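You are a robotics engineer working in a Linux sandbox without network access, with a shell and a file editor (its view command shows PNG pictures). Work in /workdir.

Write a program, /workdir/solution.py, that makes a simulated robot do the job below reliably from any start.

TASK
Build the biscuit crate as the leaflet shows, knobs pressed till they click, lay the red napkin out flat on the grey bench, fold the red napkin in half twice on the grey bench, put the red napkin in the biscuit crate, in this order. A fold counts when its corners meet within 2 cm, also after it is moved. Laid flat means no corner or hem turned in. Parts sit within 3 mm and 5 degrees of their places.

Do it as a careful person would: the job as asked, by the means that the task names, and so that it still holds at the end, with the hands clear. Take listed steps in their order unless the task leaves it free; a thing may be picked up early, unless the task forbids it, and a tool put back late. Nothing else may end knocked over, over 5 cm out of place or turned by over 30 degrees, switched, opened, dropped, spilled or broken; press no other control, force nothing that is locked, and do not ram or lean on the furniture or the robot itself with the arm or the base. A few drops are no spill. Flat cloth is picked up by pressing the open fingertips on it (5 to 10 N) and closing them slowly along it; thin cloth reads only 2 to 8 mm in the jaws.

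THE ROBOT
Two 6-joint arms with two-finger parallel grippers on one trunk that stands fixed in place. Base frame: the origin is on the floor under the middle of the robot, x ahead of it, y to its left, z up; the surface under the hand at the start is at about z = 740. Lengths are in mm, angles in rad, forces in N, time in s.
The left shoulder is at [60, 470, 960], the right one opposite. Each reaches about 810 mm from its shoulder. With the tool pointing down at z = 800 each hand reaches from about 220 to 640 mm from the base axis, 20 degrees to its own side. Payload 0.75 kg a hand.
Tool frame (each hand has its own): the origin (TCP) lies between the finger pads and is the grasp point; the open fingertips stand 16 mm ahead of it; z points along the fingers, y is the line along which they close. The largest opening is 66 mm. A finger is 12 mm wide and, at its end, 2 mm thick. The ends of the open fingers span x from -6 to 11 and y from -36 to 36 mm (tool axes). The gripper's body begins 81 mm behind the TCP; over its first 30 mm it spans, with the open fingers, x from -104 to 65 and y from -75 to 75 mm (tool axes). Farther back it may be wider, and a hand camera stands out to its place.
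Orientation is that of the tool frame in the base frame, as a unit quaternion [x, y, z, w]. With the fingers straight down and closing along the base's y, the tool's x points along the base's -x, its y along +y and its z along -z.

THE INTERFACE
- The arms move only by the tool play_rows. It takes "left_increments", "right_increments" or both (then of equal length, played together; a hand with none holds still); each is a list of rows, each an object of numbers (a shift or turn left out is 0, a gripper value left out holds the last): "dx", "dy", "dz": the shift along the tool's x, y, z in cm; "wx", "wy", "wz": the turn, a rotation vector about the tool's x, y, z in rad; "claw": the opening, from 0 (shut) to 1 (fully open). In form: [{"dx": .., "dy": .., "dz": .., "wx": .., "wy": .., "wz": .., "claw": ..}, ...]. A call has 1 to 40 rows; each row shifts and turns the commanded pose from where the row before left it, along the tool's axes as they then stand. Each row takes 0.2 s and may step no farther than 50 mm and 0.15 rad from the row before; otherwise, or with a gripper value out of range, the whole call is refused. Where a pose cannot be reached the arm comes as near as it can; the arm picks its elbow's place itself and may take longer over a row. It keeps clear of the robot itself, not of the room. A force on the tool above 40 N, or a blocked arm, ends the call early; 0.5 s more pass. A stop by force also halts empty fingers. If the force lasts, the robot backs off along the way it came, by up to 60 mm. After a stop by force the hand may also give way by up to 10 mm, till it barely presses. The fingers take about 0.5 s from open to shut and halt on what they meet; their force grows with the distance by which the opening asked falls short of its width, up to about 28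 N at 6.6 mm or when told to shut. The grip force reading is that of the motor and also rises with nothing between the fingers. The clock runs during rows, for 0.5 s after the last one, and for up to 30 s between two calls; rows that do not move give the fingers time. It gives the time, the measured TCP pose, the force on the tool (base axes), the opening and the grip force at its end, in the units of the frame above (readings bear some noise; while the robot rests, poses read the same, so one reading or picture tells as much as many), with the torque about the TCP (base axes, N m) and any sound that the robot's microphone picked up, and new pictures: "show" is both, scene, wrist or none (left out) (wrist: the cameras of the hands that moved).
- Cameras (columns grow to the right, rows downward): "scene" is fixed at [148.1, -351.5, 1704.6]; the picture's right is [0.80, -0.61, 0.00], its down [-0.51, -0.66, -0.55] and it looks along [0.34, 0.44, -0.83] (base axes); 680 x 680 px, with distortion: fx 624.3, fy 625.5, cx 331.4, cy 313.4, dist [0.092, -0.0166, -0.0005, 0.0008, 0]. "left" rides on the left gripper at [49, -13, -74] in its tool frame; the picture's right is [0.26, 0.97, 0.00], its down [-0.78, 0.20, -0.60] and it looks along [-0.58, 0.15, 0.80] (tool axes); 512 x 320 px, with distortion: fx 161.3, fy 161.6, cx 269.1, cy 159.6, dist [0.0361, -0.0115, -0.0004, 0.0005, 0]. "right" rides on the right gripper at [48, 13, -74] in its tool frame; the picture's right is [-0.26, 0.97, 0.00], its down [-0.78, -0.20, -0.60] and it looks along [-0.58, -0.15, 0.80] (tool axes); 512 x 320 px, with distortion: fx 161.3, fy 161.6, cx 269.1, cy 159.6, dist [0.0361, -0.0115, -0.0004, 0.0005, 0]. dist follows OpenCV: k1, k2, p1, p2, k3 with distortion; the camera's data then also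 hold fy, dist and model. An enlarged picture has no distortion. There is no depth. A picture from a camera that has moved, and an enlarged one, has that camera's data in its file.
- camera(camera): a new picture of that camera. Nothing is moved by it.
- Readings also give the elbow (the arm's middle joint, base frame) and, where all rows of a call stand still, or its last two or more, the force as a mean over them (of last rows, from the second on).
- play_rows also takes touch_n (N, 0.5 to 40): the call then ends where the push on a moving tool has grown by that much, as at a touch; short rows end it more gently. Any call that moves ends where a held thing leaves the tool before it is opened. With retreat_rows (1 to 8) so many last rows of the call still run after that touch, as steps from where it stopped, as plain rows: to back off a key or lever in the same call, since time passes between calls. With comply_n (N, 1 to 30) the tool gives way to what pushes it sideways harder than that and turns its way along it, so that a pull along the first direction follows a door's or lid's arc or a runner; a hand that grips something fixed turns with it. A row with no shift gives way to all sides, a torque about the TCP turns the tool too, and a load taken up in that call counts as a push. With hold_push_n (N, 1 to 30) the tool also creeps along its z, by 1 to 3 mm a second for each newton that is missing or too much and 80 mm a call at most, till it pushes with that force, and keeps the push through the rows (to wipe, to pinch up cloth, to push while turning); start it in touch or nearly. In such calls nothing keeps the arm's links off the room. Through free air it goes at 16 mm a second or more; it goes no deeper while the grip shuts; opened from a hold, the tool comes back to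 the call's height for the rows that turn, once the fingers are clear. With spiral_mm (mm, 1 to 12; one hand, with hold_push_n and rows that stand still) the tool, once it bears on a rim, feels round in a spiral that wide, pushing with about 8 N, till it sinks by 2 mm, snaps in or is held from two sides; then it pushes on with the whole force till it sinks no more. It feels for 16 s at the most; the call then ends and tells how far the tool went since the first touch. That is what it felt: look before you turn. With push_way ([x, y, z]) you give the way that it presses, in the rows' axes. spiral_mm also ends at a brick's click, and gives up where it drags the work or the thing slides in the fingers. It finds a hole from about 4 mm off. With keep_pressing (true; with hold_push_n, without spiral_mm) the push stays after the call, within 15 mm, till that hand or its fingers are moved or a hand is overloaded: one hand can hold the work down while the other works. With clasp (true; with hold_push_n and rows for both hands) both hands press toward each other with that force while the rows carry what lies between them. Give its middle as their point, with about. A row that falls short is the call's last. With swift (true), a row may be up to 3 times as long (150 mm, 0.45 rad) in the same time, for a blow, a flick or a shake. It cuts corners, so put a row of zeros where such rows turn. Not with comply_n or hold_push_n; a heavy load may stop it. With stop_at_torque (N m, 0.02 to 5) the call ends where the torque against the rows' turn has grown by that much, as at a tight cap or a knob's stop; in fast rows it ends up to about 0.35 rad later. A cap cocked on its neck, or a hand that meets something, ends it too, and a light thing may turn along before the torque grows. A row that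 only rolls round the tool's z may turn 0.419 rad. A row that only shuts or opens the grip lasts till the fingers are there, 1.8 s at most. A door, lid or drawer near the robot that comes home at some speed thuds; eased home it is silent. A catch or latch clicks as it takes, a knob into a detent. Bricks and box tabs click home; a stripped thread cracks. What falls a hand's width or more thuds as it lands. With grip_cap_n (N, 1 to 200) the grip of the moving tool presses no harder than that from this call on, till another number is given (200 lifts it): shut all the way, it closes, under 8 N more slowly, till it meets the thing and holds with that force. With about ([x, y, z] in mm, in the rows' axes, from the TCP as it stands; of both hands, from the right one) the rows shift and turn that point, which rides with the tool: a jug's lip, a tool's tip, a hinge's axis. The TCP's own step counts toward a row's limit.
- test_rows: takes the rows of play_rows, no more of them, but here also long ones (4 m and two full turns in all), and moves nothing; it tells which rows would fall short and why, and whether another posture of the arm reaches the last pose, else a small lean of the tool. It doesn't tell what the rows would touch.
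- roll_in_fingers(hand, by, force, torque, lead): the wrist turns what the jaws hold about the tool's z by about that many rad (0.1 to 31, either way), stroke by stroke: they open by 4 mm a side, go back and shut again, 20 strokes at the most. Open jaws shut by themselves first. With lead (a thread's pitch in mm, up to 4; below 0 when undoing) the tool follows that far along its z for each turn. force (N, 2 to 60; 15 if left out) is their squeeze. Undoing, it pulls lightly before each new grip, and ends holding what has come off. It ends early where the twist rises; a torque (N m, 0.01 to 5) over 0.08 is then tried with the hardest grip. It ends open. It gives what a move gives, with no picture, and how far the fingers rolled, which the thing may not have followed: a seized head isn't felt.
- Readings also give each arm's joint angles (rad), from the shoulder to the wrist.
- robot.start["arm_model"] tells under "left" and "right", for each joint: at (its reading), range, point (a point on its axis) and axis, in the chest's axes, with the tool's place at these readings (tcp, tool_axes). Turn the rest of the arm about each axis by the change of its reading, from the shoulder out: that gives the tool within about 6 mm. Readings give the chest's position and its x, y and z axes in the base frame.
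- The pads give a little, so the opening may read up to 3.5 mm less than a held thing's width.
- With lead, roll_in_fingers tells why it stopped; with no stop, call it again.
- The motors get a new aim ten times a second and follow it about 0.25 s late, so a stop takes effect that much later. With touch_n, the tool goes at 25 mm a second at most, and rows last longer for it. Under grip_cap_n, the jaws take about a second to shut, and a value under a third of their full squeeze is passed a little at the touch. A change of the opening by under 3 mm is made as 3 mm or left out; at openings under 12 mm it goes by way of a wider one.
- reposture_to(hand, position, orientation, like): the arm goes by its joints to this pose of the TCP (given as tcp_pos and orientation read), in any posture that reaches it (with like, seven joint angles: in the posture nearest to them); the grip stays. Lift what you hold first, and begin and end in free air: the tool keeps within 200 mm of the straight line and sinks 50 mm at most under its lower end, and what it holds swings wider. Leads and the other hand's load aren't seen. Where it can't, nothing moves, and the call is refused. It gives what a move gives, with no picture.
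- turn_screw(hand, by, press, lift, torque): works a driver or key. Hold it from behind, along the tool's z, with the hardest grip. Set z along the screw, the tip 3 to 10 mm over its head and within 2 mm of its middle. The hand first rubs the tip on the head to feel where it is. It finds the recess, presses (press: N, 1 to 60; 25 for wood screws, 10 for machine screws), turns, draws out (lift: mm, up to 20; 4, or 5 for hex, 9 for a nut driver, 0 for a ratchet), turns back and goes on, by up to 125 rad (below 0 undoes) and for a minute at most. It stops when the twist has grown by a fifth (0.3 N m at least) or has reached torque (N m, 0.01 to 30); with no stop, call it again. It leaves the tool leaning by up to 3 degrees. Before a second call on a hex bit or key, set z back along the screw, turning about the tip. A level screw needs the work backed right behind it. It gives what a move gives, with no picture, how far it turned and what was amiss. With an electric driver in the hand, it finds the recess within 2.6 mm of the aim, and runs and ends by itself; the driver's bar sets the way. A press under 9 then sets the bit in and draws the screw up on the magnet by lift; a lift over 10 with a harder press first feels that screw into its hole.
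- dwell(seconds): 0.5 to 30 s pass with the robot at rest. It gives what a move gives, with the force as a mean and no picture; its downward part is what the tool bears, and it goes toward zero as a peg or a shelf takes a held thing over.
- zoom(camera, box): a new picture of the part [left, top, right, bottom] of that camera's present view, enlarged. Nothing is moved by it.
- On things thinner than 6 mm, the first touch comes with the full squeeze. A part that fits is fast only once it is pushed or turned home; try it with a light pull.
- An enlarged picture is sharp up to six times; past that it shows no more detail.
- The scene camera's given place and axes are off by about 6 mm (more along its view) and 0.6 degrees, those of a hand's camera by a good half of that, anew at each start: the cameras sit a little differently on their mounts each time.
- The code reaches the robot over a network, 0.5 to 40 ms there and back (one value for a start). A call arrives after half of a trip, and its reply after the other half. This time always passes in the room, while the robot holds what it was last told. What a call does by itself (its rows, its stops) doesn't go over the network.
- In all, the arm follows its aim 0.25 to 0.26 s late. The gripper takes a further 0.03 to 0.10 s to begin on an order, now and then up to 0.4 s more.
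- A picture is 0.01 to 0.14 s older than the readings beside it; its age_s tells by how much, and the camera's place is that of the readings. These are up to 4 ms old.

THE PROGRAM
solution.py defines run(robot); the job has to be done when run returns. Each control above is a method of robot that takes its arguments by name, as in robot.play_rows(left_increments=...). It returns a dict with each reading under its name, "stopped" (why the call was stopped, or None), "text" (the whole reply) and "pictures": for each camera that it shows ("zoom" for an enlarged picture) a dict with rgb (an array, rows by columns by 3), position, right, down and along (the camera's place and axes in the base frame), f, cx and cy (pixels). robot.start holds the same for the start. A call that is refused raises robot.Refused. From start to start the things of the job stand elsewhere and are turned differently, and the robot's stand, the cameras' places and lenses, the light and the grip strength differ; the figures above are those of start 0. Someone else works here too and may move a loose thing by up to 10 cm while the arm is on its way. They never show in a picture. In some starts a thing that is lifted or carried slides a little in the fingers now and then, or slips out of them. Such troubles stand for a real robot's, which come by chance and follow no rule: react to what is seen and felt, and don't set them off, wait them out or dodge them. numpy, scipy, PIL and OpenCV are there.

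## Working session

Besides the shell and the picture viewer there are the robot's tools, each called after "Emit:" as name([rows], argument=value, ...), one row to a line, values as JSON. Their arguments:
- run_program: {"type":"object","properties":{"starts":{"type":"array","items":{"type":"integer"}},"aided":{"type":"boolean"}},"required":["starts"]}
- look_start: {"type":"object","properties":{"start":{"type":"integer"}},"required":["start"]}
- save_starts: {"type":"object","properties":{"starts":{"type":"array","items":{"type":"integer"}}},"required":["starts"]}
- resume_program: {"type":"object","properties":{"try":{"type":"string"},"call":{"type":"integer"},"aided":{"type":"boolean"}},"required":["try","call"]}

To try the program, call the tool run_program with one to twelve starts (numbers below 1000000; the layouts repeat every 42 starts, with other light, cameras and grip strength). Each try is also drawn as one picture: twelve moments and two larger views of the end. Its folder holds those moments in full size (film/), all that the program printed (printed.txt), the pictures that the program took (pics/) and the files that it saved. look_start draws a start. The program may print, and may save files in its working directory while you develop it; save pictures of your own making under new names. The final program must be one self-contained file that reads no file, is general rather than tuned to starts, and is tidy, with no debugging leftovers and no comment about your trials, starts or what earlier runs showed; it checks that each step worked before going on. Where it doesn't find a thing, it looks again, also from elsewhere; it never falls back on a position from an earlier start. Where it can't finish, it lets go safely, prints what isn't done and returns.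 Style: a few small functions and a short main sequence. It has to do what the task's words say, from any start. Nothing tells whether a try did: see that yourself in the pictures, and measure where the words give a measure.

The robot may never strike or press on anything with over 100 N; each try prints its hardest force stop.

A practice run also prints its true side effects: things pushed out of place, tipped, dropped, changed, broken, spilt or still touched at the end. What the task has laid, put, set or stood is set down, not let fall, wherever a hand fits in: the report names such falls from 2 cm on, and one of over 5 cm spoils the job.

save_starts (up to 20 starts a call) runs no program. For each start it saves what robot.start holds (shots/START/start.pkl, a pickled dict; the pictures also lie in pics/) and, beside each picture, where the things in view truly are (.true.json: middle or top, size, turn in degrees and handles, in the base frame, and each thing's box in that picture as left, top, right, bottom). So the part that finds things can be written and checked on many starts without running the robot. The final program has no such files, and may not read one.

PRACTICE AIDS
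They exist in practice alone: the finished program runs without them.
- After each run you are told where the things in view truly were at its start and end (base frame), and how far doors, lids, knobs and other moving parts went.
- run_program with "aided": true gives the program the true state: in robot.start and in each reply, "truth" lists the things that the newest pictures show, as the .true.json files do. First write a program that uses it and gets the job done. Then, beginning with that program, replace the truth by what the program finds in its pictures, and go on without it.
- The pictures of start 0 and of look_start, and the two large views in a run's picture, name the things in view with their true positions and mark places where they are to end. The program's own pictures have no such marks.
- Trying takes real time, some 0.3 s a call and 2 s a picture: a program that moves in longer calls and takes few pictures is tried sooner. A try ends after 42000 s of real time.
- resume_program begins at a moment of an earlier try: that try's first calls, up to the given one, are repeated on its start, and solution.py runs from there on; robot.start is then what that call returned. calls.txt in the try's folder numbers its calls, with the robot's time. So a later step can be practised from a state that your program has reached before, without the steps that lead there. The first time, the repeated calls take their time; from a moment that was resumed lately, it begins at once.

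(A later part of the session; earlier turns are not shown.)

```bash
cd /workdir; cat lib/m_hold.py lib/dev.py; cat exp/w3.py exp/d_in.py exp/d_f2.py
```

```text
# ---------------------------------------------------------------- holding the napkin
# A stance is a tool pose as six numbers that can be blended: the place of the fingertips,
# the hand's lean (a level rotation vector) and its turn about the upright (degrees).

TIPS = frame([3.75, 0, TIP])             # the middle of the fingers' ends, in the tool's frame
HOVER = BENCH + 115
BRINK = 256.0                            # fingertips are set down beyond this, clear of the bench's edge
LEANS = np.arange(-0.72, 0.73, 0.08)
DEPTH = 30.0                             # how much of a single hem a hand takes
GRIPS = {1: 2.0, 2: 2.3, 4: 3.0}         # the opening that holds so many layers without creasing them


def side_of(arm):
    return 1 if arm.side == "left" else -1


def tipped(toward, angle):
    """The lean that takes the hand's body toward a level direction."""
    return angle * np.cross(Z, toward)[:2]


def posed(stance):
    return frame(stance[:3], rotation([*stance[3:5], 0]) @ pointing_down(stance[5])) @ inv(TIPS)


def within_roll(arm, point, yaw, limit=180):
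    """The turn about the upright as the wrist has to reach it, with the hand at a point."""
    waist = heading(point - arm.shoulder)
    return waist + np.clip(wrap(yaw - waist), -limit, limit)


def stance_of(arm):
    axes, point = arm.goal[:3, :3], (arm.goal @ TIPS)[:3, 3]
    lean = unit(np.cross(-Z, axes[:, 2])) * np.arccos(np.clip(-axes[2, 2], -1, 1))
    return np.r_[point, lean[:2], within_roll(arm, point, heading(-rotation(-lean) @ axes[:, 0]))]


def moved(stance, by):
    return stance + np.r_[by, 0, 0, 0]


def eased(arm, stance):
    """The stance with the hand leaning back toward its shoulder as far as the arm needs."""
    def effort(tilt):
        q = arm.posture(posed(stance + tilt * back))
        return np.inf if q is None else strain(q) + 3 * tilt ** 2
    back = np.r_[0, 0, 0, np.cross(level(heading(stance[:3] - arm.shoulder)), Z)]
    return stance + min(np.arange(0, 1.4, 0.06), key=effort) * back


def holding(arm, point, inward, lean=(0, 0)):
    """A stance with the fingertips at a point and the inner finger toward a heading."""
    return eased(arm, np.r_[point, lean, within_roll(arm, np.array(point), inward - 90 * arm.inner, 160)])


def at_height(arm, height):
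    now = stance_of(arm)
    return eased(arm, moved(now, (BENCH + height - now[2]) * Z))


def unblocked(arms):
    """After a stop: cloth that shifts in the fingers is no reason to break off, but anything else is."""
    arm = next(iter(arms))
    if "left the tool" not in arm.stopped:
        raise Failed("a hand has met something")
    return arm


def glide(routes, step=14.0, rest=1, width=None, **options):
    """Takes one or both hands through their stances, in step with each other."""
    paths = {arm: [stance_of(arm)] for arm in routes}
    for stops in zip(*routes.values()):
        changes = [np.abs(stop - path[-1]) for stop, path in zip(stops, paths.values())]
        count = 1 + int(max(max(np.linalg.norm(d[:3]) / step, np.hypot(*d[3:5]) / 0.08, d[5] / 6) for d in changes))
        for stop, path in zip(stops, paths.values()):
            path += list(np.linspace(path[-1], stop, count + 1)[1:])
    paths = {arm: [posed(s) for s in path[1:] + path[-1:] * rest] for arm, path in paths.items()}
    while not play(paths, width, **options):
        arm = unblocked(paths)
        done = np.argmin([np.linalg.norm(gap(arm.pose, T)[:3]) for T in paths[arm]])
        paths = {arm: path[done:] for arm, path in paths.items()}


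def bear(arms, force):
    """Has the fingertips, which rest on something, press on it with this force."""
    aims = {}
    for arm in arms:
        start, arm.goal = arm.aim, shifted(arm.goal, (arm.pose[2, 3] - arm.goal[2, 3]) * Z)
        arm.aims([arm.goal], False)
        step = gap(start, arm.leaning(-force * Z))
        aims[arm] = [nudged(start, k * step) for k in (0, 0.25, 0.5, 0.75, 1, 1)]
    send({arm: [arm.goal] for arm in arms}, aims)


def come_near(stances, width):
    glide({arm: [moved(stance, 12 * Z)] for arm, stance in stances.items()}, width=width)
    for arm in stances:
        arm.settle()


def touch(stances):
    """Sets the fingertips down afresh, wherever they stand."""
    glide({arm: [moved(stance_of(arm), max(stance[2] + 7 - stance_of(arm)[2], 0) * Z), moved(stance, 7 * Z), moved(stance, -5 * Z)]
           for arm, stance in stances.items()}, 3, 2)


def lift_off(arms, height, **options):
    for arm in arms:
        arm.trim = np.zeros(6)
    glide({arm: [moved(stance_of(arm), k ** 1.6 * height * Z) for k in np.linspace(0.2, 1, 6)] for arm in arms}, rest=0, **options)


def back_off(arms, height=100):
    glide({arm: [at_height(arm, max(height, stance_of(arm)[2] - BENCH))] for arm in arms}, 20, 0)


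def footing(cell, arm, spot, inward, opening, inners=(1, -1), leans=LEANS, floor=0.0):
    """The easiest way to set both fingertips on the bench round a spot, in line with a heading:
    its cost, the stance, and which finger is ahead."""
    hand, ways = hand_points(opening), [(np.inf, None, 0)]
    for inner, lean in itertools.product(inners, leans if spot[0] - abs(level(inward)[0]) * opening / 2 > BRINK else ()):
        stance = np.r_[spot[:2], BENCH + floor + 2 + 5 * abs(lean), lean * level(inward)[:2], within_roll(arm, spot, inward - 90 * inner)]
        cost = 4 * lean ** 2 + column(arm, posed(stance), HOVER)[0]
        clear = all(between_hands(shifted(posed(stance), up * Z), cell.other(arm).goal) > 8 for up in (0, 55, 115))
        if cost < ways[-1][0] and clear and cell.room_over(apply(posed(stance), hand[hand[:, 2] < -5])) > 8:
            ways.append((cost, stance, inner))
    return ways[-1]


def tilted(arm, stance, slope):
    """The stance with the inner fingertip raised and the outer one lowered."""
    return stance + np.r_[0, 0, 0, tipped(-arm.inner * level(stance[5] + 90), slope), 0]


def tip_height(arm, finger):
    """How high the inner (1) or the outer (-1) fingertip is."""
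    return apply(arm.pose @ TIPS, finger * arm.inner * (arm.width / 2 + 1) * Y)[2]


def straddle(stances, opening, layers):
    """Presses the outer fingertip of each hand on the bench and the inner one on the cloth, having felt how high each is.
    Gives how much higher the inner one is set."""
    come_near(stances, opening)
    touch({arm: tilted(arm, stance, (3 + 0.7 * layers) / opening) for arm, stance in stances.items()})
    bench = {arm: tip_height(arm, -1) for arm in stances}
    stances = {arm: moved(stance, (bench[arm] - BENCH) * Z) for arm, stance in stances.items()}
    touch({arm: tilted(arm, stance, (0.7 * layers - 2.5) / opening) for arm, stance in stances.items()})
    rises = {arm: np.clip(tip_height(arm, 1) - bench[arm] + (0.7 if layers == 1 else -0.25), 0, 7) for arm in stances}
    touch({arm: tilted(arm, stance, rises[arm] / opening) for arm, stance in stances.items()})
    bear(stances, 6 if layers == 1 else P.get('pin', 14))
    log('  straddle', *[np.array([bench[a] - BENCH, rises[a] - 0.7, tip_height(a, -1) - bench[a], tip_height(a, 1) - bench[a]]) for a in stances])
    return rises


def set_jaws(arms, width, only=None):
    """Works the fingers, or only those of some hands, while the hands stay as they are.
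    Cloth that shifts in the fingers may stop this and end the hands' push, which is then given again."""
    goals, aims = {arm: [arm.goal] for arm in arms}, {arm: arm.aim for arm in arms}
    hold = lambda rows, jaws: send(goals, {arm: [arm.aim] + [aims[arm]] * rows for arm in arms}, width, jaws, grip_cap_n=200)
    jaws = list(only or arms)
    for _ in range(3):
        if not jaws or hold(1, jaws):
            return
        log('   jaws stopped', width, [arm.width for arm in arms])
        hold(2, [])
        jaws = [arm for arm in jaws if abs(arm.width - max(width, 2)) > 3]


def gather(rises, opening, layers):
    """Nearly shuts each hand with both fingertips kept down, while it drifts toward the inner one."""
    starts = {arm: (tilted(arm, stance_of(arm), -rise / opening), arm.trim) for arm, rise in rises.items()}
    drift, narrowest, last = (0.25, 0.55 * opening, 14) if layers == 1 else (0.5, 10, P.get('last', 7))
    pose = lambda arm, w: posed(moved(tilted(arm, starts[arm][0], rises[arm] / max(w, narrowest)),
                                      (opening - w) * drift * arm.inner * level(starts[arm][0][5] + 90)))
    for _ in range(4):
        widths = np.r_[np.arange(max(arm.width for arm in rises) - 4, last + 2, -4), last]
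        for arm in rises:
            arm.trim = starts[arm][1]
        if play({arm: [pose(arm, w) for w in widths] for arm in rises}, widths, False, grip_cap_n=200) or "force" in arm.stopped:
            return


def clamp(arms, width):
    """Shuts the hands on the cloth. A fold that stands across the jaws is let loose once, so that it tips over."""
    set_jaws(arms, width)
    log('  clamp', [(arm.width, arm.squeeze) for arm in arms])
    for arm in arms:
        if arm.width > max(width, 2) + 4:
            log('  JAM', arm.side, arm.width)
            set_jaws(arms, min(arm.width + 5, OPENING), [arm])
            set_jaws(arms, width, [arm])


def nip(stances, opening, layers):
    """Presses the open fingertips on the cloth and shuts them slowly, so that a ridge rises between them."""
    come_near(stances, opening)
    touch(stances)
    bear(stances, 6)
    for width in np.arange(opening - 4, 12, -4):
        set_jaws(stances, width)
    clamp(stances, GRIPS[layers])
    w = [arm.width for arm in stances] #D
    lift_off(stances, 30, grip_cap_n=2 + 3 * layers)
    log('  PINCHED', w, [arm.width for arm in stances], [arm.squeeze for arm in stances])


def scoop(cell, hems, depth=DEPTH, layers=1, inners=None, leans=None):
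    """Takes the napkin by a place on its edge for each hand (given with the heading into the cloth): one finger pins it,
    the other slides in over the bench and pushes the edge up against the first. False if an edge is not there."""
    opening = min(depth + 16, OPENING)

    def plan(arm, point, inners):
        inward = hems[arm][1]
        spot = point + (depth + 1 - opening / 2) * level(inward)
        cost, stance, arm.inner = footing(cell, arm, spot, inward, opening, inners, leans[arm] if leans else LEANS)
        log('  plan', arm.side, cost, stance, arm.inner)
        return stance

    stances = {arm: plan(arm, hems[arm][0], [inners[arm]] if inners else (1, -1)) for arm in hems}
    if any(stance is None for stance in stances.values()):
        return False
    for arm, stance in stances.items():
        swing_over(arm, posed(stance), HOVER)
    glide({arm: [moved(stance, 55 * Z)] for arm, stance in stances.items()}, 20, 2, OPENING)
    edges = {arm: look_with(cell, arm, hem[0], 60).edge(*hem) for arm, hem in hems.items()}
    log('  edges', *hems.values(), *edges.values())
    stances = {arm: None if edge is None else plan(arm, edge, [arm.inner]) for arm, edge in edges.items()}
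    if any(stance is None for stance in stances.values()):
        back_off(hems)
        return False
    gather(straddle(stances, opening, layers), opening, layers); peek(hems, 'g', 28)
    clamp(hems, GRIPS[layers])
    w = [arm.width for arm in hems] #D
    lift_off(hems, 24, grip_cap_n=2 + 3 * layers)
    log('  SCOOPED', depth, w, [arm.width for arm in hems], [arm.squeeze for arm in hems])
    peek(hems, 'up')
    return True


def pluck(cell, arm, spot, floor=0.0):
    """Pinches the napkin up from above. False if the hand cannot get there."""
    ways = (footing(cell, arm, spot, inward, 34, floor=floor) for inward in cell.chance.uniform(0, 180, 4))
    _, stance, arm.inner = min(ways, key=lambda way: way[0])
    if stance is None:
        return False
    swing_over(arm, posed(stance), HOVER + 10 * floor)
    nip({arm: stance}, 34, 1)
    return True


def got_hold(*arms):
    """Whether each of the hands feels cloth between its fingers. If not, they let go."""
    if all(arm.squeeze > 0.25 for arm in arms):
        return True
    let_go(*arms)
    return False


def let_go(*arms):
    """Opens the hands just over the bench, so that what they hold springs out flat."""
    if any(stance_of(arm)[2] > BENCH + 45 for arm in arms):
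        glide({arm: [at_height(arm, 28)] for arm in arms}, 10)
    any(play({arm: [arm.goal] * 3 for arm in arms}, 60, grip_cap_n=200) for _ in range(2))
    back_off(arms)


def roll_out(arms, ahead, far, opening=50.0, clear=100):
    """Opens the hands low over the bench while the rear finger goes on toward a heading and tips the held hem over."""
    shares, paths = np.array([0.1, 0.25, 0.45, 0.7, 1, 1]), {}
    widths = 5 + (opening - 5) * np.minimum(1.5 * shares, 1)
    for arm in arms:
        front = arm.goal[:3, 1] * (arm.goal[:3, 1] @ level(ahead)) * [1, 1, 0]
        paths[arm] = [posed(eased(arm, moved(stance_of(arm), k * (far * level(ahead) + 6 * Z) + w / 2 * front))) for k, w in zip(shares, widths)]
    while not play(paths, widths, grip_cap_n=200):
        unblocked(arms)
        paths, widths = {arm: path[-3:] for arm, path in paths.items()}, widths[-3:]
    back_off(arms, clear)


def slide(routes):
    """Sets the shut fingertips of one or both hands on the napkin, and draws it along through their stances."""
    for arm, route in routes.items():
        swing_over(arm, posed(route[0]), HOVER)
    firsts = {arm: route[0] for arm, route in routes.items()}
    come_near(firsts, 0)
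    touch(firsts)
    bear(routes, 1.5)
    glide({arm: [moved(stance, (stance_of(arm)[2] - route[0][2]) * Z) for stance in route[1:]] for arm, route in routes.items()}, 7)
    lift_off(routes, 40)
    back_off(routes)


import time, pickle, os
np.set_printoptions(precision=1, suppress=True, linewidth=200)
LOG = open('log.txt', 'w')
CLOCK = [0.0, 0]; SEEN = {}
def log(*a):
    print('%4.0f #%d' % tuple(CLOCK), *['%.2f' % x if isinstance(x, float) else x for x in a], file=LOG); LOG.flush()
class Spy:
    def __init__(s, robot): s.r = robot; s.start = robot.start; s.Refused = robot.Refused
    def __getattr__(s, n):
        f = getattr(s.r, n)
        def g(**k):
            CLOCK[1] += 1
            r = f(**k)
            if 'clock' in r: CLOCK[0] = r['clock']
            if P.get('jaws') and 'left_width' in r: log('      jaws', n, {a: b for a, b in k.items() if 'incr' not in a and n == 'play_rows'}, [np.round([row['claw'] * 66 for row in v if 'claw' in row][-2:], 1).tolist() for a, v in k.items() if 'incr' in a], r['left_width'], r['left_grasp_force'], '|', r['right_width'], r['right_grasp_force'])
            for name in {t['name'] for t in r.get('truth', [])}:
                for c in [np.array(t['centre']) for t in r['truth'] if t['name'] == name and 'centre' in t and 'napkin' not in name]:
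                    old = SEEN.setdefault(name, [])
                    if all(np.linalg.norm(c - o) > 12 for o in old):
                        old.append(c)
                        if c[2] < 800 and CLOCK[1] > 8: log('   TRUTH', name, c)
            if r.get('stopped'): log('   STOP', n, r['stopped'][:150])
            for l in r.get('text', '').split('\n'):
                if 'out of reach' in l: log('   SHORT', l[:200])
            for l in r.get('text', '').split('\n'):
                if 'sound' in l or 'hear' in l: log('   SOUND', l[:150])
            return r
        return g
def rep(a, tag=''):
    g = gap(a.goal, a.pose)
    log(tag, a.side[0], 'p', a.pose[:3, 3], 'err', g[:3], np.degrees(g[3:]), 'F', a.force, 'w', a.width)
def truths(robot, cam='scene'):
    return robot.camera(camera=cam).get('truth', [])
def truth(robot, name, cam='scene'):
    return [t for t in truths(robot, cam) if t['name'] == name]
def true_frame(t,z=740,dyaw=90):
    return frame([*t['centre'][:2],z],turn(Z,t['yaw']+dyaw))
def deg(g): return np.r_[g[:3], np.degrees(g[3:])]
def draw(name, views, things, others=()):
    ims=[]
    for pic, eye in views:
        im = pic.rgb.copy()
        for t in things:
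            pts,px,n,free=visible_edges(t,list(things)+[o for o in others if o not in things],pic,eye.T,False)
            for p,f in zip(px,free):
                x,y=p.astype(int); im[y:y+2,x:x+2]=(0,255,255) if f else (0,0,255)
        k=400/im.shape[0]
        ims.append(cv2.resize(im,None,fx=k,fy=k,interpolation=cv2.INTER_AREA if k<1 else cv2.INTER_CUBIC))
    cv2.imwrite('v%04d_%s.jpg' % (CLOCK[1], name), np.hstack(ims)[..., ::-1])
def checkpoint(cell, name):
    import copy
    r = cell.robot
    for o in (cell, cell.scene, *cell.arms, *[a.camera for a in cell.arms]): o.robot = None
    shapes = {id(globals()[n]): n for n in ('BASE', 'RAIL', 'RED', 'CREAM', 'GREEN', 'KNOB', 'RACK')}
    state = dict(call=CLOCK[1], scene_eye=cell.scene_eye, things=[(t.T, shapes[id(t.shape)], cell.built.get(t)) for t in cell.things],
                 arms=[{k: v for k, v in a.__dict__.items() if k not in ('camera', 'robot', 'holding')} for a in cell.arms], start=r.start)
    for o in (cell, cell.scene, *cell.arms, *[a.camera for a in cell.arms]): o.robot = r
    pickle.dump(state, open('%s%d.pkl' % (name, CLOCK[1]), 'wb')); log('CHECKPOINT', name)
def restore(robot, path, call=None):
    state = pickle.load(open(path, 'rb')); now = robot.start
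    robot.start = state['start']; CLOCK[1] = call or state['call']
    cell = Cell(robot); cell.scene_eye = state['scene_eye']
    for a, d in zip(cell.arms, state['arms']): a.__dict__.update(d)
    if call:
        now = robot.dwell(seconds=0.5)
        for a in cell.arms:
            a.read(now); a.goal, a.q, a.aim, a.at, a.trim = a.pose, a.joints, a.told(a.joints), a.joints, np.zeros(6)
    for T, n, place in state['things']:
        t = Guess(T, globals()[n]); cell.things.append(t)
        if place is not None: cell.built[t] = place
        if n == 'BASE': cell.base = t
        if n == 'RACK': cell.rack = t
    return cell
def draw_look(look, middle, half, name='look', marks=()):
    h = half * 1.15; n = 330 if half > 120 else 200
    xs = middle[0] + np.linspace(h, -h, n); ys = middle[1] + np.linspace(h, -h, n)
    P = np.stack(np.broadcast_arrays(xs[:, None], ys[None, :], 741.), -1)
    im = cv2.remap(look.picture.rgb, (look.picture.project(P, look.eye) - 0.5).astype(np.float32), None, cv2.INTER_LINEAR)
    px = lambda p: (int((middle[1] + h - p[1]) * (n - 1) / (2 * h)), int((middle[0] + h - p[0]) * (n - 1) / (2 * h)))
    for T in marks:
        if np.ndim(T) == 1: cv2.circle(im, px(T), 3, (0, 0, 255), 1)
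        else:
            for d in (X, Y): cv2.line(im, px(T[:3, 3]), px(apply(T, 30 * d)), (0, 0, 255), 1)
    cv2.imwrite(('v%04d_%s.jpg' if half > 120 or PEEK[0] else 'h%04d_%s.jpg') % (CLOCK[1], name), im[..., ::-1])
    p = look.picture
    if not marks: pickle.dump(dict(rgb=p.rgb, f=p.f, centre=p.centre, eye=look.eye, white=p.white, middle=middle, half=half), open('v%04d_%s.pkl' % (CLOCK[1], name), 'wb'))
def snap(arm, at, tag, half=55):
    pic = arm.camera.shoot(arm.camera.box_round(np.asarray(at) + block([-half, half], [-half, half], [0, 25]), arm.eye(arm.joints), 0))
    cv2.imwrite('p%04d_%s.jpg' % (CLOCK[1], tag), pic.rgb[..., ::-1])
ORACLE = [None]
def gaps(robot, tag, layers=0, cam='scene'):
    t = nap(robot, tag, cam); ORACLE[0] = None
    if t:
        C = np.array(t['own_corners'])
        g = [round(float(np.linalg.norm(C[i] - C[j]))) for i, j in ((0, 1), (0, 2), (0, 3), (1, 2), (1, 3), (2, 3))]
        log('      gaps', tag, g)
        if layers > 1 and P.get('oracle'): ORACLE[0] = (sorted(g)[1] if layers == 2 else max(g)) <= P['oracle']
def nap(robot, tag='', cam='scene'):
    if 'truth' not in robot.start: return
    r = robot.camera(camera=cam)
    if tag in ('hang2', 'end') or tag[:1] == '!': cv2.imwrite('v%04d_s_%s.jpg' % (CLOCK[1], tag), np.asarray(r['pictures'][cam]['rgb'])[..., ::-1])
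    for t in r.get('truth', []):
        if 'napkin' in t['name']:
            log('   NAP', tag, np.array(t['own_corners']).astype(int).tolist(), t['lies_open'], t['top_z']); return t
PEEK = [False]; P = {}
def peek(arms, tag, half=40):
    if PEEK[0]:
        for a in arms: snap(a, stance_of(a)[:3] - 8 * Z, tag + a.side[0], half); rep(a, '    ' + tag)
def next_params():
    import json
    todo = json.load(open('/workdir/tmp/params.json')); json.dump(todo[1:], open('/workdir/tmp/params.json', 'w'))
    P.update(todo[0]); log('PARAMS', todo[0])
def zoomed(cell, at, tag, half=200):
    pic = cell.scene.shoot(cell.scene.box_round(np.asarray(at) + block([-half, half], [-half, half], [0]), cell.scene_eye, 0))
    cv2.imwrite('p%04d_%s.jpg' % (CLOCK[1], tag), pic.rgb[..., ::-1])
def trace(cell, tag):
    F = cell.base.T @ frame(FLOOR * Z, turn(Z, 45)); arm = cell.right
    t = nap(cell.robot, tag, 'left')
    if t: log('TRACE', apply(inv(F), (arm.pose @ TIPS)[:3, 3]).round(), apply(inv(F), np.array(t['own_corners']))[[3, 0, 1, 2]].round().astype(int).tolist())
    if PEEK[0]: snap(cell.left, apply(F, [60, 0, 60]), tag, 130)


def run(robot):
    robot = Spy(robot); next_params()
    cell = restore(robot, '/workdir/runs/' + P['from'], P.get('call')); L, R = cell.arms
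    cell.room_over = relief(cell.things)
    try:
        exec(open("/workdir/exp/" + P["do"]).read(), {**globals(), **locals()})
    except Failed as e:
        log('FAILED', e); print('FAILED', e)
PEEK[0] = True
put_in(cell); log('STOWED')
PEEK[0] = True
fold_again(cell); checkpoint(cell, 'twice')
put_in(cell); log('STOWED')
```

```bash
cd /workdir; cat lib/l_napkin.py lib/n_flat.py
```

```text
# ---------------------------------------------------------------- seeing the napkin

SIDE, CHECK, STRIPE = 327.0, 38.5, 12.0  # the napkin's side, and the pitch and width of its pale stripes
DOT = 1.5                                # mm to a pixel of the map
MAP = np.stack(np.meshgrid(np.arange(190, 730, DOT), np.arange(-700, 380, DOT), [BENCH + 1]), -1)[:, :, 0]


def weave(u, v):
    """The dye at a point, measured from the napkin's white corner: 0 is white or off the napkin, 1 is red."""
    inside = (np.minimum(u, v) > 0) & (np.maximum(u, v) < SIDE)
    return np.float32(inside * (0.5 * (u % CHECK > STRIPE) + 0.5 * (v % CHECK > STRIPE)))


def disc(radius):
    return cv2.getStructuringElement(cv2.MORPH_ELLIPSE, (2 * int(radius / DOT) + 1,) * 2)


def sample(chart, points):
    """The values of a map at a sheet of points."""
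    return cv2.remap(np.float32(chart), np.float32((points[..., :2] - MAP[0, 0, :2]) / DOT), None, cv2.INTER_LINEAR)


def patch(T, half):
    """A square sheet of points round the origin of T, one for each pixel."""
    span = np.arange(-int(half / DOT), int(half / DOT) + 1) * DOT
    return apply(T, np.stack(np.meshgrid(span, span, [0]), -1)[:, :, 0])


def unlike(dye, free, pattern, weights):
    """For each place of a pattern on a map, how much they differ where the view is free, and how much of the view is free."""
    over = lambda chart, kernel: cv2.filter2D(np.float32(chart), -1, np.float32(kernel), borderType=cv2.BORDER_CONSTANT)
    seen = np.maximum(over(free, weights), 1e-3)
    squares = over(free * dye ** 2, weights) - 2 * over(free * dye, weights * pattern) + over(free, weights * pattern ** 2)
    return np.sqrt(np.maximum(squares, 0) / seen), seen / weights.sum()


class Look:
    """The bench as it would look from straight above: its dye, where the view is free, and where the napkin is."""

    def __init__(self, things, picture, eye, floor=0.0, forearm=()):
        at = np.float32(picture.project(MAP + floor * Z, eye) - 0.5)
        flat = lambda image: cv2.remap(np.float32(image), at, None, cv2.INTER_LINEAR)
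        hidden = (paint(things, lambda p: picture.project(p, eye), eye, tuple(picture.size)) >= 0) | (picture.likeness("robot") > 0.5)
        for point in forearm:
            radius = 26 * picture.f / max(apply(inv(eye), point)[2], 50)
            hidden |= cv2.circle(np.zeros(hidden.shape, np.uint8), picture.project(point, eye).astype(int).tolist(), int(radius), 1, -1) > 0
        self.free = flat(~ndimage.binary_dilation(ndimage.binary_opening(hidden, iterations=2), iterations=3)) > 0.99
        self.dye = flat(picture.likeness("pink") + picture.likeness("red")) * self.free / 2
        cloth = (self.dye > 0.25) & (cv2.dilate(np.uint8(self.dye > 0.75), disc(14)) > 0)
        labels = ndimage.label(cv2.morphologyEx(np.uint8(cloth), cv2.MORPH_CLOSE, disc(9)))[0]
        self.mask = ndimage.binary_fill_holes(labels == 1 + np.argmax(np.bincount(labels.ravel(), minlength=2)[1:]))
        self.points = MAP[self.mask]
        self.area = len(self.points) * DOT ** 2
        self.whole = self.area > 0.1 * SIDE ** 2 and np.sum(cv2.dilate(np.uint8(self.mask), disc(6)) & ~self.free) < 0.004 * len(self.points)
        self.picture, self.eye = picture, eye #D

    def outline(self):
        pixels = max(cv2.findContours(np.uint8(self.mask), cv2.RETR_EXTERNAL, cv2.CHAIN_APPROX_NONE)[0], key=len)[:, 0]
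        return ndimage.gaussian_filter1d(MAP[pixels[:, 1], pixels[:, 0]], 2, axis=0, mode="wrap")

    def rim(self):
        """Places all round the outline, each with the heading into the cloth and how well the stripes run with the outline there."""
        outline, places = self.outline(), []
        for point, way in list(zip(outline, np.roll(outline, -14, axis=0) - np.roll(outline, 14, axis=0)))[::8]:
            inward = max(heading(way) + 90, heading(way) - 90, key=lambda h: sample(self.mask, patch(frame(point + 9 * level(h)), 6)).sum())
            dye = sample(self.dye, patch(frame(point + 27 * level(inward), turn(Z, inward)), 26))
            places.append((point, inward, (dye.mean(0).var() + dye.mean(1).var()) / (dye.var() + 1e-3)))
        return places

    def corners(self):
        """The napkin's own corners that lie open on the bench, the clearest first: how unlike the pattern each is,
        and its pose (x and y along its hems)."""
        window = tuple(slice(s.start, s.stop, 2) for s in ndimage.find_objects(cv2.dilate(np.uint8(self.mask), disc(45)))[0])
        trials = []
        for number, angle in itertools.product(range(4), range(0, 360, 4)):
            local = patch(frame(R=turn(Z, -angle)), 58)
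            depth = local[..., :2].min(-1)
            weights = (depth > -13) * ramp(np.linalg.norm(local, axis=-1), 58, 30)
            uv = (local - [SIDE / 2, SIDE / 2, 0]) @ turn(Z, 90 * number).T + SIDE / 2
            pattern = cv2.GaussianBlur(weave(uv[..., 0], uv[..., 1]), (0, 0), 1.2)
            differs, seen = unlike(self.dye[window], self.free[window], pattern[::2, ::2], weights[::2, ::2])
            trials.append(np.where(seen > 0.85, differs, 1))
        least, which = np.min(trials, axis=0), np.argmin(trials, axis=0)
        best = (least < 0.2) & (least == ndimage.minimum_filter(least, int(30 / DOT)))
        found = [(float(d), frame(p, turn(Z, 4 * (k % 90)))) for d, p, k in zip(least[best], MAP[window][best], which[best])]
        return sorted(found, key=lambda corner: corner[0])

    def squares(self, least=0.55):
        """The middles of the red squares, of which at least so much is to be seen."""
        _, _, stats, middles = cv2.connectedComponentsWithStats(np.uint8(self.mask & (self.dye > 0.75)), connectivity=4)
        share = stats[:, 4] * (DOT / (CHECK - STRIPE)) ** 2
        return MAP[0, 0, :2] + DOT * middles[(share > least) & (share < 1.45)]

    def edge(self, point, inward):
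        """Where the napkin begins along a line through a point; None if it does not begin near there."""
        steps = np.arange(-36, 37.0)
        line_up = apply(frame(point, turn(Z, inward)), np.stack(np.meshgrid(steps, np.arange(-13, 14), [0]), -1)[:, :, 0])
        cloth = (2 * (sample(self.dye, line_up).mean(0) > 0.2) - 1) * (sample(self.free, line_up).mean(0) > 0.5)
        at = np.argmin(np.cumsum(cloth))
        if 8 <= at < len(steps) - 9 and cloth[at - 8:at].mean() < -0.5 < 0.5 < cloth[at + 1:at + 9].mean():
            return point + (steps[at] + 0.5) * level(inward)

    def box(self):
        """The four corners of the napkin as it lies: near right, far right, far left, near left."""
        points = np.c_[cv2.boxPoints(cv2.minAreaRect(np.float32(self.points[:, :2]))), [BENCH + 1] * 4]
        return self.trued(points[[np.argmax(points @ level(wrap(heading(points[1] - points[0]), 90) + a)) for a in (-135, -45, 45, 135)]])

    def trued(self, points):
        """Four rough corners, each moved on to the edges next to it where these are to be seen."""
        corners = points.copy()
        for i, side in itertools.product(range(4), (-1, 1)):
            along, across = (unit(points[(i + k) % 4] - points[i]) for k in (side, -side))
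            found = self.edge(points[i] + 30 * along + 8 * across, heading(across))
            corners[i] += 0 if found is None else (found - points[i]) @ across * across
        return corners


def grid_of(places):
    """Numbers the middles of red squares by row and column, from 0. Also gives the grid's two steps."""
    steps = (places[:, None] - places).reshape(-1, 2) @ [1, 1j]
    axes = turn(Z, np.degrees(np.angle((steps[np.abs(np.abs(steps) - CHECK) < 5] ** 4).sum())) / 4)[:2, :2]
    checks = places @ axes / CHECK
    numbers = np.round(checks - np.angle(np.exp(2j * np.pi * checks).sum(0)) / (2 * np.pi))
    return numbers - numbers.min(0), CHECK * axes.T


def lies_flat(look):
    """Whether all the napkin's squares are to be seen, in rows of their full length, with no corner or hem missing round them."""
    places = look.squares()
    log('   squares', len(places), 'area', look.area / SIDE ** 2)
    if len(places) != 64:
        return False
    numbers, steps = grid_of(places)
    if np.any(numbers.max(0) != 7) or len(np.unique(numbers, axis=0)) < 64:
        return False
    rows, bends = places[np.lexsort(numbers.T)].reshape(8, 8, 2), places - numbers @ steps
    shortest = np.linalg.norm([rows[0] - rows[-1], rows[:, 0] - rows[:, -1]], axis=-1).min()

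    def spread(checks):
        weights = np.exp(-2.5 * np.linalg.norm(checks[..., None, :] - numbers, axis=-1))
        return checks @ steps + weights @ bends / weights.sum(-1, keepdims=True)

    uv = np.stack(np.meshgrid(*[np.arange(-9, SIDE + 9, DOT)] * 2, indexing="ij"), -1)
    pattern, checks = weave(uv[..., 0], uv[..., 1]), (uv - (CHECK + STRIPE) / 2) / CHECK
    sheets = [sample(look.dye, spread(np.where(flips, 7 - checks, checks))) for flips in itertools.product((0, 1), repeat=2)]
    dye = min(sheets, key=lambda sheet: np.abs(sheet - pattern).mean())
    missing = cv2.distanceTransform(np.uint8((dye < 0.15) & (cv2.blur(pattern, (3, 3)) > 0.2)), cv2.DIST_L2, 5).max() * DOT
    log('   flat: ripple', float(np.ptp(bends, axis=0).max()), 'missing', float(missing), 'short', float(7 * CHECK - shortest))
    return missing < 4.4 and shortest > 7 * CHECK - 7


def look_with(cell, arm, middle, half, floor=0.0):
    """A look at a square of the bench with a hand's camera, or with the scene camera."""
    picture, eye = cell.views([np.r_[middle[:2], BENCH] + block([-half, half], [-half, half], [0])], [arm] if arm else [], not arm)[0]
    things = [thing for thing in cell.things if thing is not cell.base or not floor]
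    look = Look(things, picture, eye.T, floor, () if arm else cell.right.bones(cell.right.joints)[1])
    draw_look(look, middle, half)
    return look


def look_over(cell, arm, spot, half=190, floor=0.0):
    """A look from above with a free hand."""
    target = np.r_[spot[:2], BENCH]
    poses = [aimed(arm, target, 140 + half, heading(arm.shoulder - target), elevation) for elevation in (88 if floor else 75, 65, 55, 45)]
    arm.swing(next((T for T in poses if arm.posture(T) is not None), poses[-1]))
    arm.grip(OPENING, 1)
    return look_with(cell, arm, target, half, floor)


def find_napkin(cell, near=(455, 0), half=360):
    """Looks for the napkin with the scene camera, and with the hands' cameras where that does not show all of it."""
    cell.room_over = relief(cell.things)
    clear_view(cell, near)
    looks = [look_with(cell, None, near, half)]
    for spot in ((480, -250), (620, -400), (470, 80)):
        park(*cell.arms)
        if looks[-1].whole:
            return looks[-1]
        spot = looks[-1].points.mean(0) if looks[-1].area > 0.04 * SIDE ** 2 else spot
        looks.append(look_over(cell, cell.left if spot[1] > -120 else cell.right, spot, 260))
    park(*cell.arms)
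    look = max(looks, key=lambda look: look.area)
    if look.area < 0.1 * SIDE ** 2:
        raise Failed("the napkin is not to be seen")
    return look


# ---------------------------------------------------------------- laying the napkin flat

MIDDLE = np.array([450, 0, BENCH + 1])   # where the napkin is laid out and folded
SPAN = SIDE - 2 * DEPTH + 2              # how far apart the hands are when they hold the two ends of a hem


def by_corner(T):
    """The places on a corner's two hems where it can be taken, each with the heading into the cloth."""
    return [(apply(T, (DEPTH - 1) * hem), heading(T[:3, :3] @ inward)) for hem, inward in ((X, Y), (Y, X))]


def hardship(cell, arm, hem, inners=(1, -1)):
    return footing(cell, arm, hem[0] + (DEPTH / 2 - 7) * level(hem[1]), hem[1], DEPTH + 16, inners)[0]


def take_best(cell, offers, depth=DEPTH):
    """Of offers (cost, arm, place on the napkin's edge), takes the one that is easiest. Gives the arm, or None."""
    offers = sorted(((cost + cell.chance.uniform(0, 0.7) + 5 * sum(np.linalg.norm(hem[0] - spot) < 25 for spot in cell.missed), arm, hem)
                     for cost, arm, hem in offers), key=lambda offer: offer[0])
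    rated = [(cost + hardship(cell, arm, hem), arm, hem) for cost, arm, hem in offers[:24]]
    cost, arm, hem = min(rated, key=lambda offer: offer[0], default=(np.inf, None, None))
    log('take best', cost, arm and arm.side, hem)
    if cost < 9:
        taken = scoop(cell, {arm: hem}, depth) and got_hold(arm)
        cell.missed = [] if taken else cell.missed[-3:] + [hem[0]]
        return arm if taken else None


def corner_offers(corners, arms):
    return [(50 * max(differs - 0.13, 0), arm, hem) for differs, T in corners for hem in by_corner(T) for arm in arms]


def rim_offers(look, arms, away_from):
    """Places on the napkin's outline: the cheapest are those on a hem, far from a given point."""
    rim = look.rim()
    far = np.array([np.linalg.norm(point - away_from) for point, _, _ in rim])
    return [(4.5 - 2 * hemlike + (far.max() - d) / 30, arm, (point, inward)) for (point, inward, hemlike), d in zip(rim, far) for arm in arms]


def side_offers(look, tail, arm):
    """Places on the outline of the trailed napkin, about a third of a hem's length from its end."""
    for point, inward, hemlike in look.rim():
        far = np.linalg.norm(point - tail)
        if 80 < far < 150:
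            yield abs(far - 112) / 25 + 4 * (1 - hemlike), arm, (point, inward)


def trail(arm, start, end, twist=0.0):
    """Lifts the napkin till it hangs free from one hand, and lowers it on a slope from one place to another,
    so that its lowest corner lies open behind."""
    start, end, now = np.r_[start, BENCH], np.r_[end, BENCH], stance_of(arm)
    x, y, facing = min(now[0], 590), now[1], now[5] + 90 * arm.inner
    stops = [x, max(y, -400), BENCH + 200], [x, max(y, -380), BENCH + 445], [x, max(y, min(start[1], -190)), BENCH + 445]
    stances = [holding(arm, stop, facing) for stop in stops]
    arm.inner, inward = -side_of(arm), heading(start - end) + twist
    glide({arm: stances + [holding(arm, start + 445 * Z, inward)]}, 22, 5)
    nap(arm.robot, 'hung')
    glide({arm: [holding(arm, start + k * (end - start) + up * Z, inward) for k, up in ((0.25, 385), (0.6, 270), (1, 120))]})


def put_aside(cell):
    """Sees to it that the napkin is out of the crate's way, at the far right of the bench."""
    for _ in range(8):
        look = find_napkin(cell, (480, -270))
        nap(cell.robot, 'aside')
        log('in lane', np.sum(look.points[:, 0] < 535) * DOT ** 2, look.area)
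        if np.sum(look.points[:, 0] < 535) * DOT ** 2 < 300:
            return
        arm = take_best(cell, corner_offers(look.corners(), [cell.right]) + rim_offers(look, [cell.right], look.points.mean(0)))
        if arm:
            trail(arm, (632, -215), (640, -410))
            let_go(arm)
    raise Failed("the napkin is in the crate's way")


def abreast(cell):
    """How each hand's inner finger has to point for the hands to stand side by side without twisting what they hold."""
    turned = wrap(90 - heading(stance_of(cell.left) - stance_of(cell.right)))
    return {arm: np.clip(stance_of(arm)[5] + turned + 44 * side_of(arm), -146, 146) - 44 * side_of(arm) + 90 * arm.inner for arm in cell.arms}


def hands_apart(cell):
    return np.linalg.norm((stance_of(cell.left) - stance_of(cell.right))[:3])


def draw_out(cell, span, unsure=None):
    """Hangs the napkin from both hands in front of the bench, and draws it on to the bench over the edge, which wipes it open.
    A hand that may have either hem of its corner is turned toward the other hand."""
    inwards = {arm: -75 * side_of(arm) if arm is unsure else inward for arm, inward in abreast(cell).items()}
    route = lambda *stops: {arm: [holding(arm, [x, side_of(arm) * span / 2, BENCH + up], inward) for x, up in stops] for arm, inward in inwards.items()}
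    log('lay out', span, [round(wrap(v)) for v in inwards.values()])
    back_off(cell.arms, 130)
    glide(route((380, 345), (210, 345)), 24, 2)
    nap(cell.robot, 'hang2')
    glide(route((210, 150), (260, 80)), 18)
    glide(route((400, 45), (540, 34), (602, 24)))


def lay_out(cell, span=SPAN, unsure=None):
    draw_out(cell, span, unsure)
    roll_out(cell.arms, 0, 24, 32)


def by_the_tail(cell, other):
    """With the hem beside the opposite corner in the other hand, the napkin hangs with a neighbouring corner lowest.
    Drawn out, it shows that corner, and the other hand takes it. False if no corner lies open there."""
    log('span')
    draw_out(cell, min(hands_apart(cell) + 8, 300))
    nap(cell.robot, 'tri')
    let_go(other)
    for _ in range(2):
        look = look_over(cell, other, (400, 0))
        apex = look.points[np.argmin(look.points[:, 0])]
        near = [(differs, T) for differs, T in look.corners() if T[0, 3] < min(apex[0] + 45, 450)]
        log('apex', apex, [(round(d, 2), T[:2, 3].round()) for d, T in near])
        if take_best(cell, corner_offers(near, [other]) + (rim_offers(look, [other], apex + 400 * X) if apex[0] < 410 else [])):
            return True
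    return False


def next_corner(cell, holder):
    """With one corner in a hand, trails the napkin over the bench and gets a neighbouring corner into the other hand.
    Where the first hand turns out to hold no corner, the other takes over by the trailing end. Gives the hand that was first, or None."""
    for _ in range(7):
        other, side = cell.other(holder), side_of(holder)
        park(other)
        trail(holder, (320, -150 * side), (575, 205 * side), cell.chance.uniform(-40, 40))
        nap(cell.robot, 'kite')
        look, head = look_over(cell, other, (420, -20 * side), 210), stance_of(holder)[:3] * [1, 1, 0] + BENCH * Z
        if look.area < 0.1 * SIDE ** 2 or np.linalg.norm(look.points - head, axis=1).min() > 130:
            break
        tail = look.points[np.argmax((look.points - head) @ [-0.6, -0.8 * side, 0])]
        length, corners = np.linalg.norm(tail - head), [(c, np.linalg.norm(c[1][:3, 3] - head)) for c in look.corners()]
        flanks = [c for c, far in corners if c[0] < 0.165 and 170 < far < min(length - 70, 275)]
        log('KITE', length, tail, [(round(c[0], 2), round(far)) for c, far in corners], 'flanks', len(flanks), 'hems', 1)
        if length <= 335:
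            offers = corner_offers([c for c, far in corners if far > 170], [other]) + rim_offers(look, [other], head + 100 * Z)
            if not any(take_best(cell, offers) for _ in range(2)):
                break
            let_go(holder)
            holder = other
        elif take_best(cell, corner_offers(flanks, [other])) or take_best(cell, side_offers(look, tail, other)) and by_the_tail(cell, other):
            return holder
    let_go(holder)


def pluck_up(cell, look):
    """Pinches the napkin somewhere well inside its outline. Gives the arm, or None."""
    inside = MAP[cv2.erode(np.uint8(look.mask), disc(22)) > 0]
    spot = cell.chance.choice(inside if len(inside) else look.points)
    arm = cell.left if spot[1] > 0 else cell.right
    return arm if pluck(cell, arm, spot) and got_hold(arm) else None


def hem_hold(cell, arm, inner, look, corners, end, toward, inward):
    """Where a hand takes a hem by one end: next to a corner that lies open, or else well away from it.
    Gives a cost, whether it is next to the corner, and the place."""
    outline = look.outline()
    ways = [(4.0, False, (outline[np.argmin(np.linalg.norm(outline - end - 80 * unit(toward - end), axis=1))], inward))]
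    for differs, T in corners:
        if np.linalg.norm(T[:3, 3] - end) < 50 and abs(wrap(heading(T[:, 0]) - inward, 90)) < 25:
            ways += [(25 * max(differs - 0.12, 0) + abs(wrap(hold[1] - inward)) / 90, True, hold) for hold in by_corner(T)]
    return min(((cost + hardship(cell, arm, hold, [inner]), at_corner, hold) for cost, at_corner, hold in ways), key=lambda way: way[0])


def lay_anew(cell, look):
    """Takes a napkin that lies fairly open by its near or its far hem, and lays it out again."""
    box, corners, offers = look.box(), look.corners(), []
    for ends, inners in itertools.product((box[[3, 0]], box[[2, 1]]), ((-1, 1), (1, 1), (-1, -1))):
        inward = heading(box.mean(0) - ends.mean(0))
        costs, at_corners, holds = zip(*(hem_hold(cell, arm, inner, look, corners, *pair, inward)
                                         for arm, inner, pair in zip(cell.arms, inners, (ends, ends[::-1]))))
        if np.linalg.norm(holds[0][0] - holds[1][0]) > (218 if sum(inners) else 166):
            offers.append((sum(costs) + cell.chance.uniform(0, 2), all(at_corners), holds, inners))
    cost, by_corners, holds, inners = min(offers, key=lambda offer: offer[0], default=(np.inf, False, None, None))
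    log('take hem', cost, by_corners, holds, inners, [round(o[0], 1) for o in offers], [(round(d, 2), T[:2, 3].round()) for d, T in corners])
    if cost < 16 and scoop(cell, dict(zip(cell.arms, holds)), inners=dict(zip(cell.arms, inners))) and got_hold(*cell.arms):
        lay_out(cell, SPAN if by_corners else hands_apart(cell) + 6)


def open_up(cell, look):
    """Gets two neighbouring corners of a crumpled or folded napkin into the hands, and lays it out."""
    holder = take_best(cell, corner_offers(look.corners(), cell.arms) + rim_offers(look, cell.arms, look.points.mean(0)))
    holder = holder or pluck_up(cell, look)
    holder = holder and next_corner(cell, holder)
    if holder:
        lay_out(cell, unsure=holder)


def in_place(corners):
    """Whether the napkin lies about square to the robot, where both hands can take it by the middle."""
    return np.all(np.abs(corners.mean(0) - MIDDLE)[:2] < 40) and abs(heading(corners[1] - corners[0])) < 14


def lay_flat(cell):
    """Works on the napkin, however it lies, till it is flat."""
    near = (520, -150)
    while cell.has_time():
        look, near = find_napkin(cell, near), MIDDLE
        nap(cell.robot, 'round')
        if lies_flat(look) and in_place(look.box()):
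            return
        cell.layings = (cell.layings + 1) % 6 if look.area > 0.62 * SIDE ** 2 else 0
        (lay_anew if cell.layings else open_up)(cell, look)
    raise Failed("the napkin is not laid flat")
```

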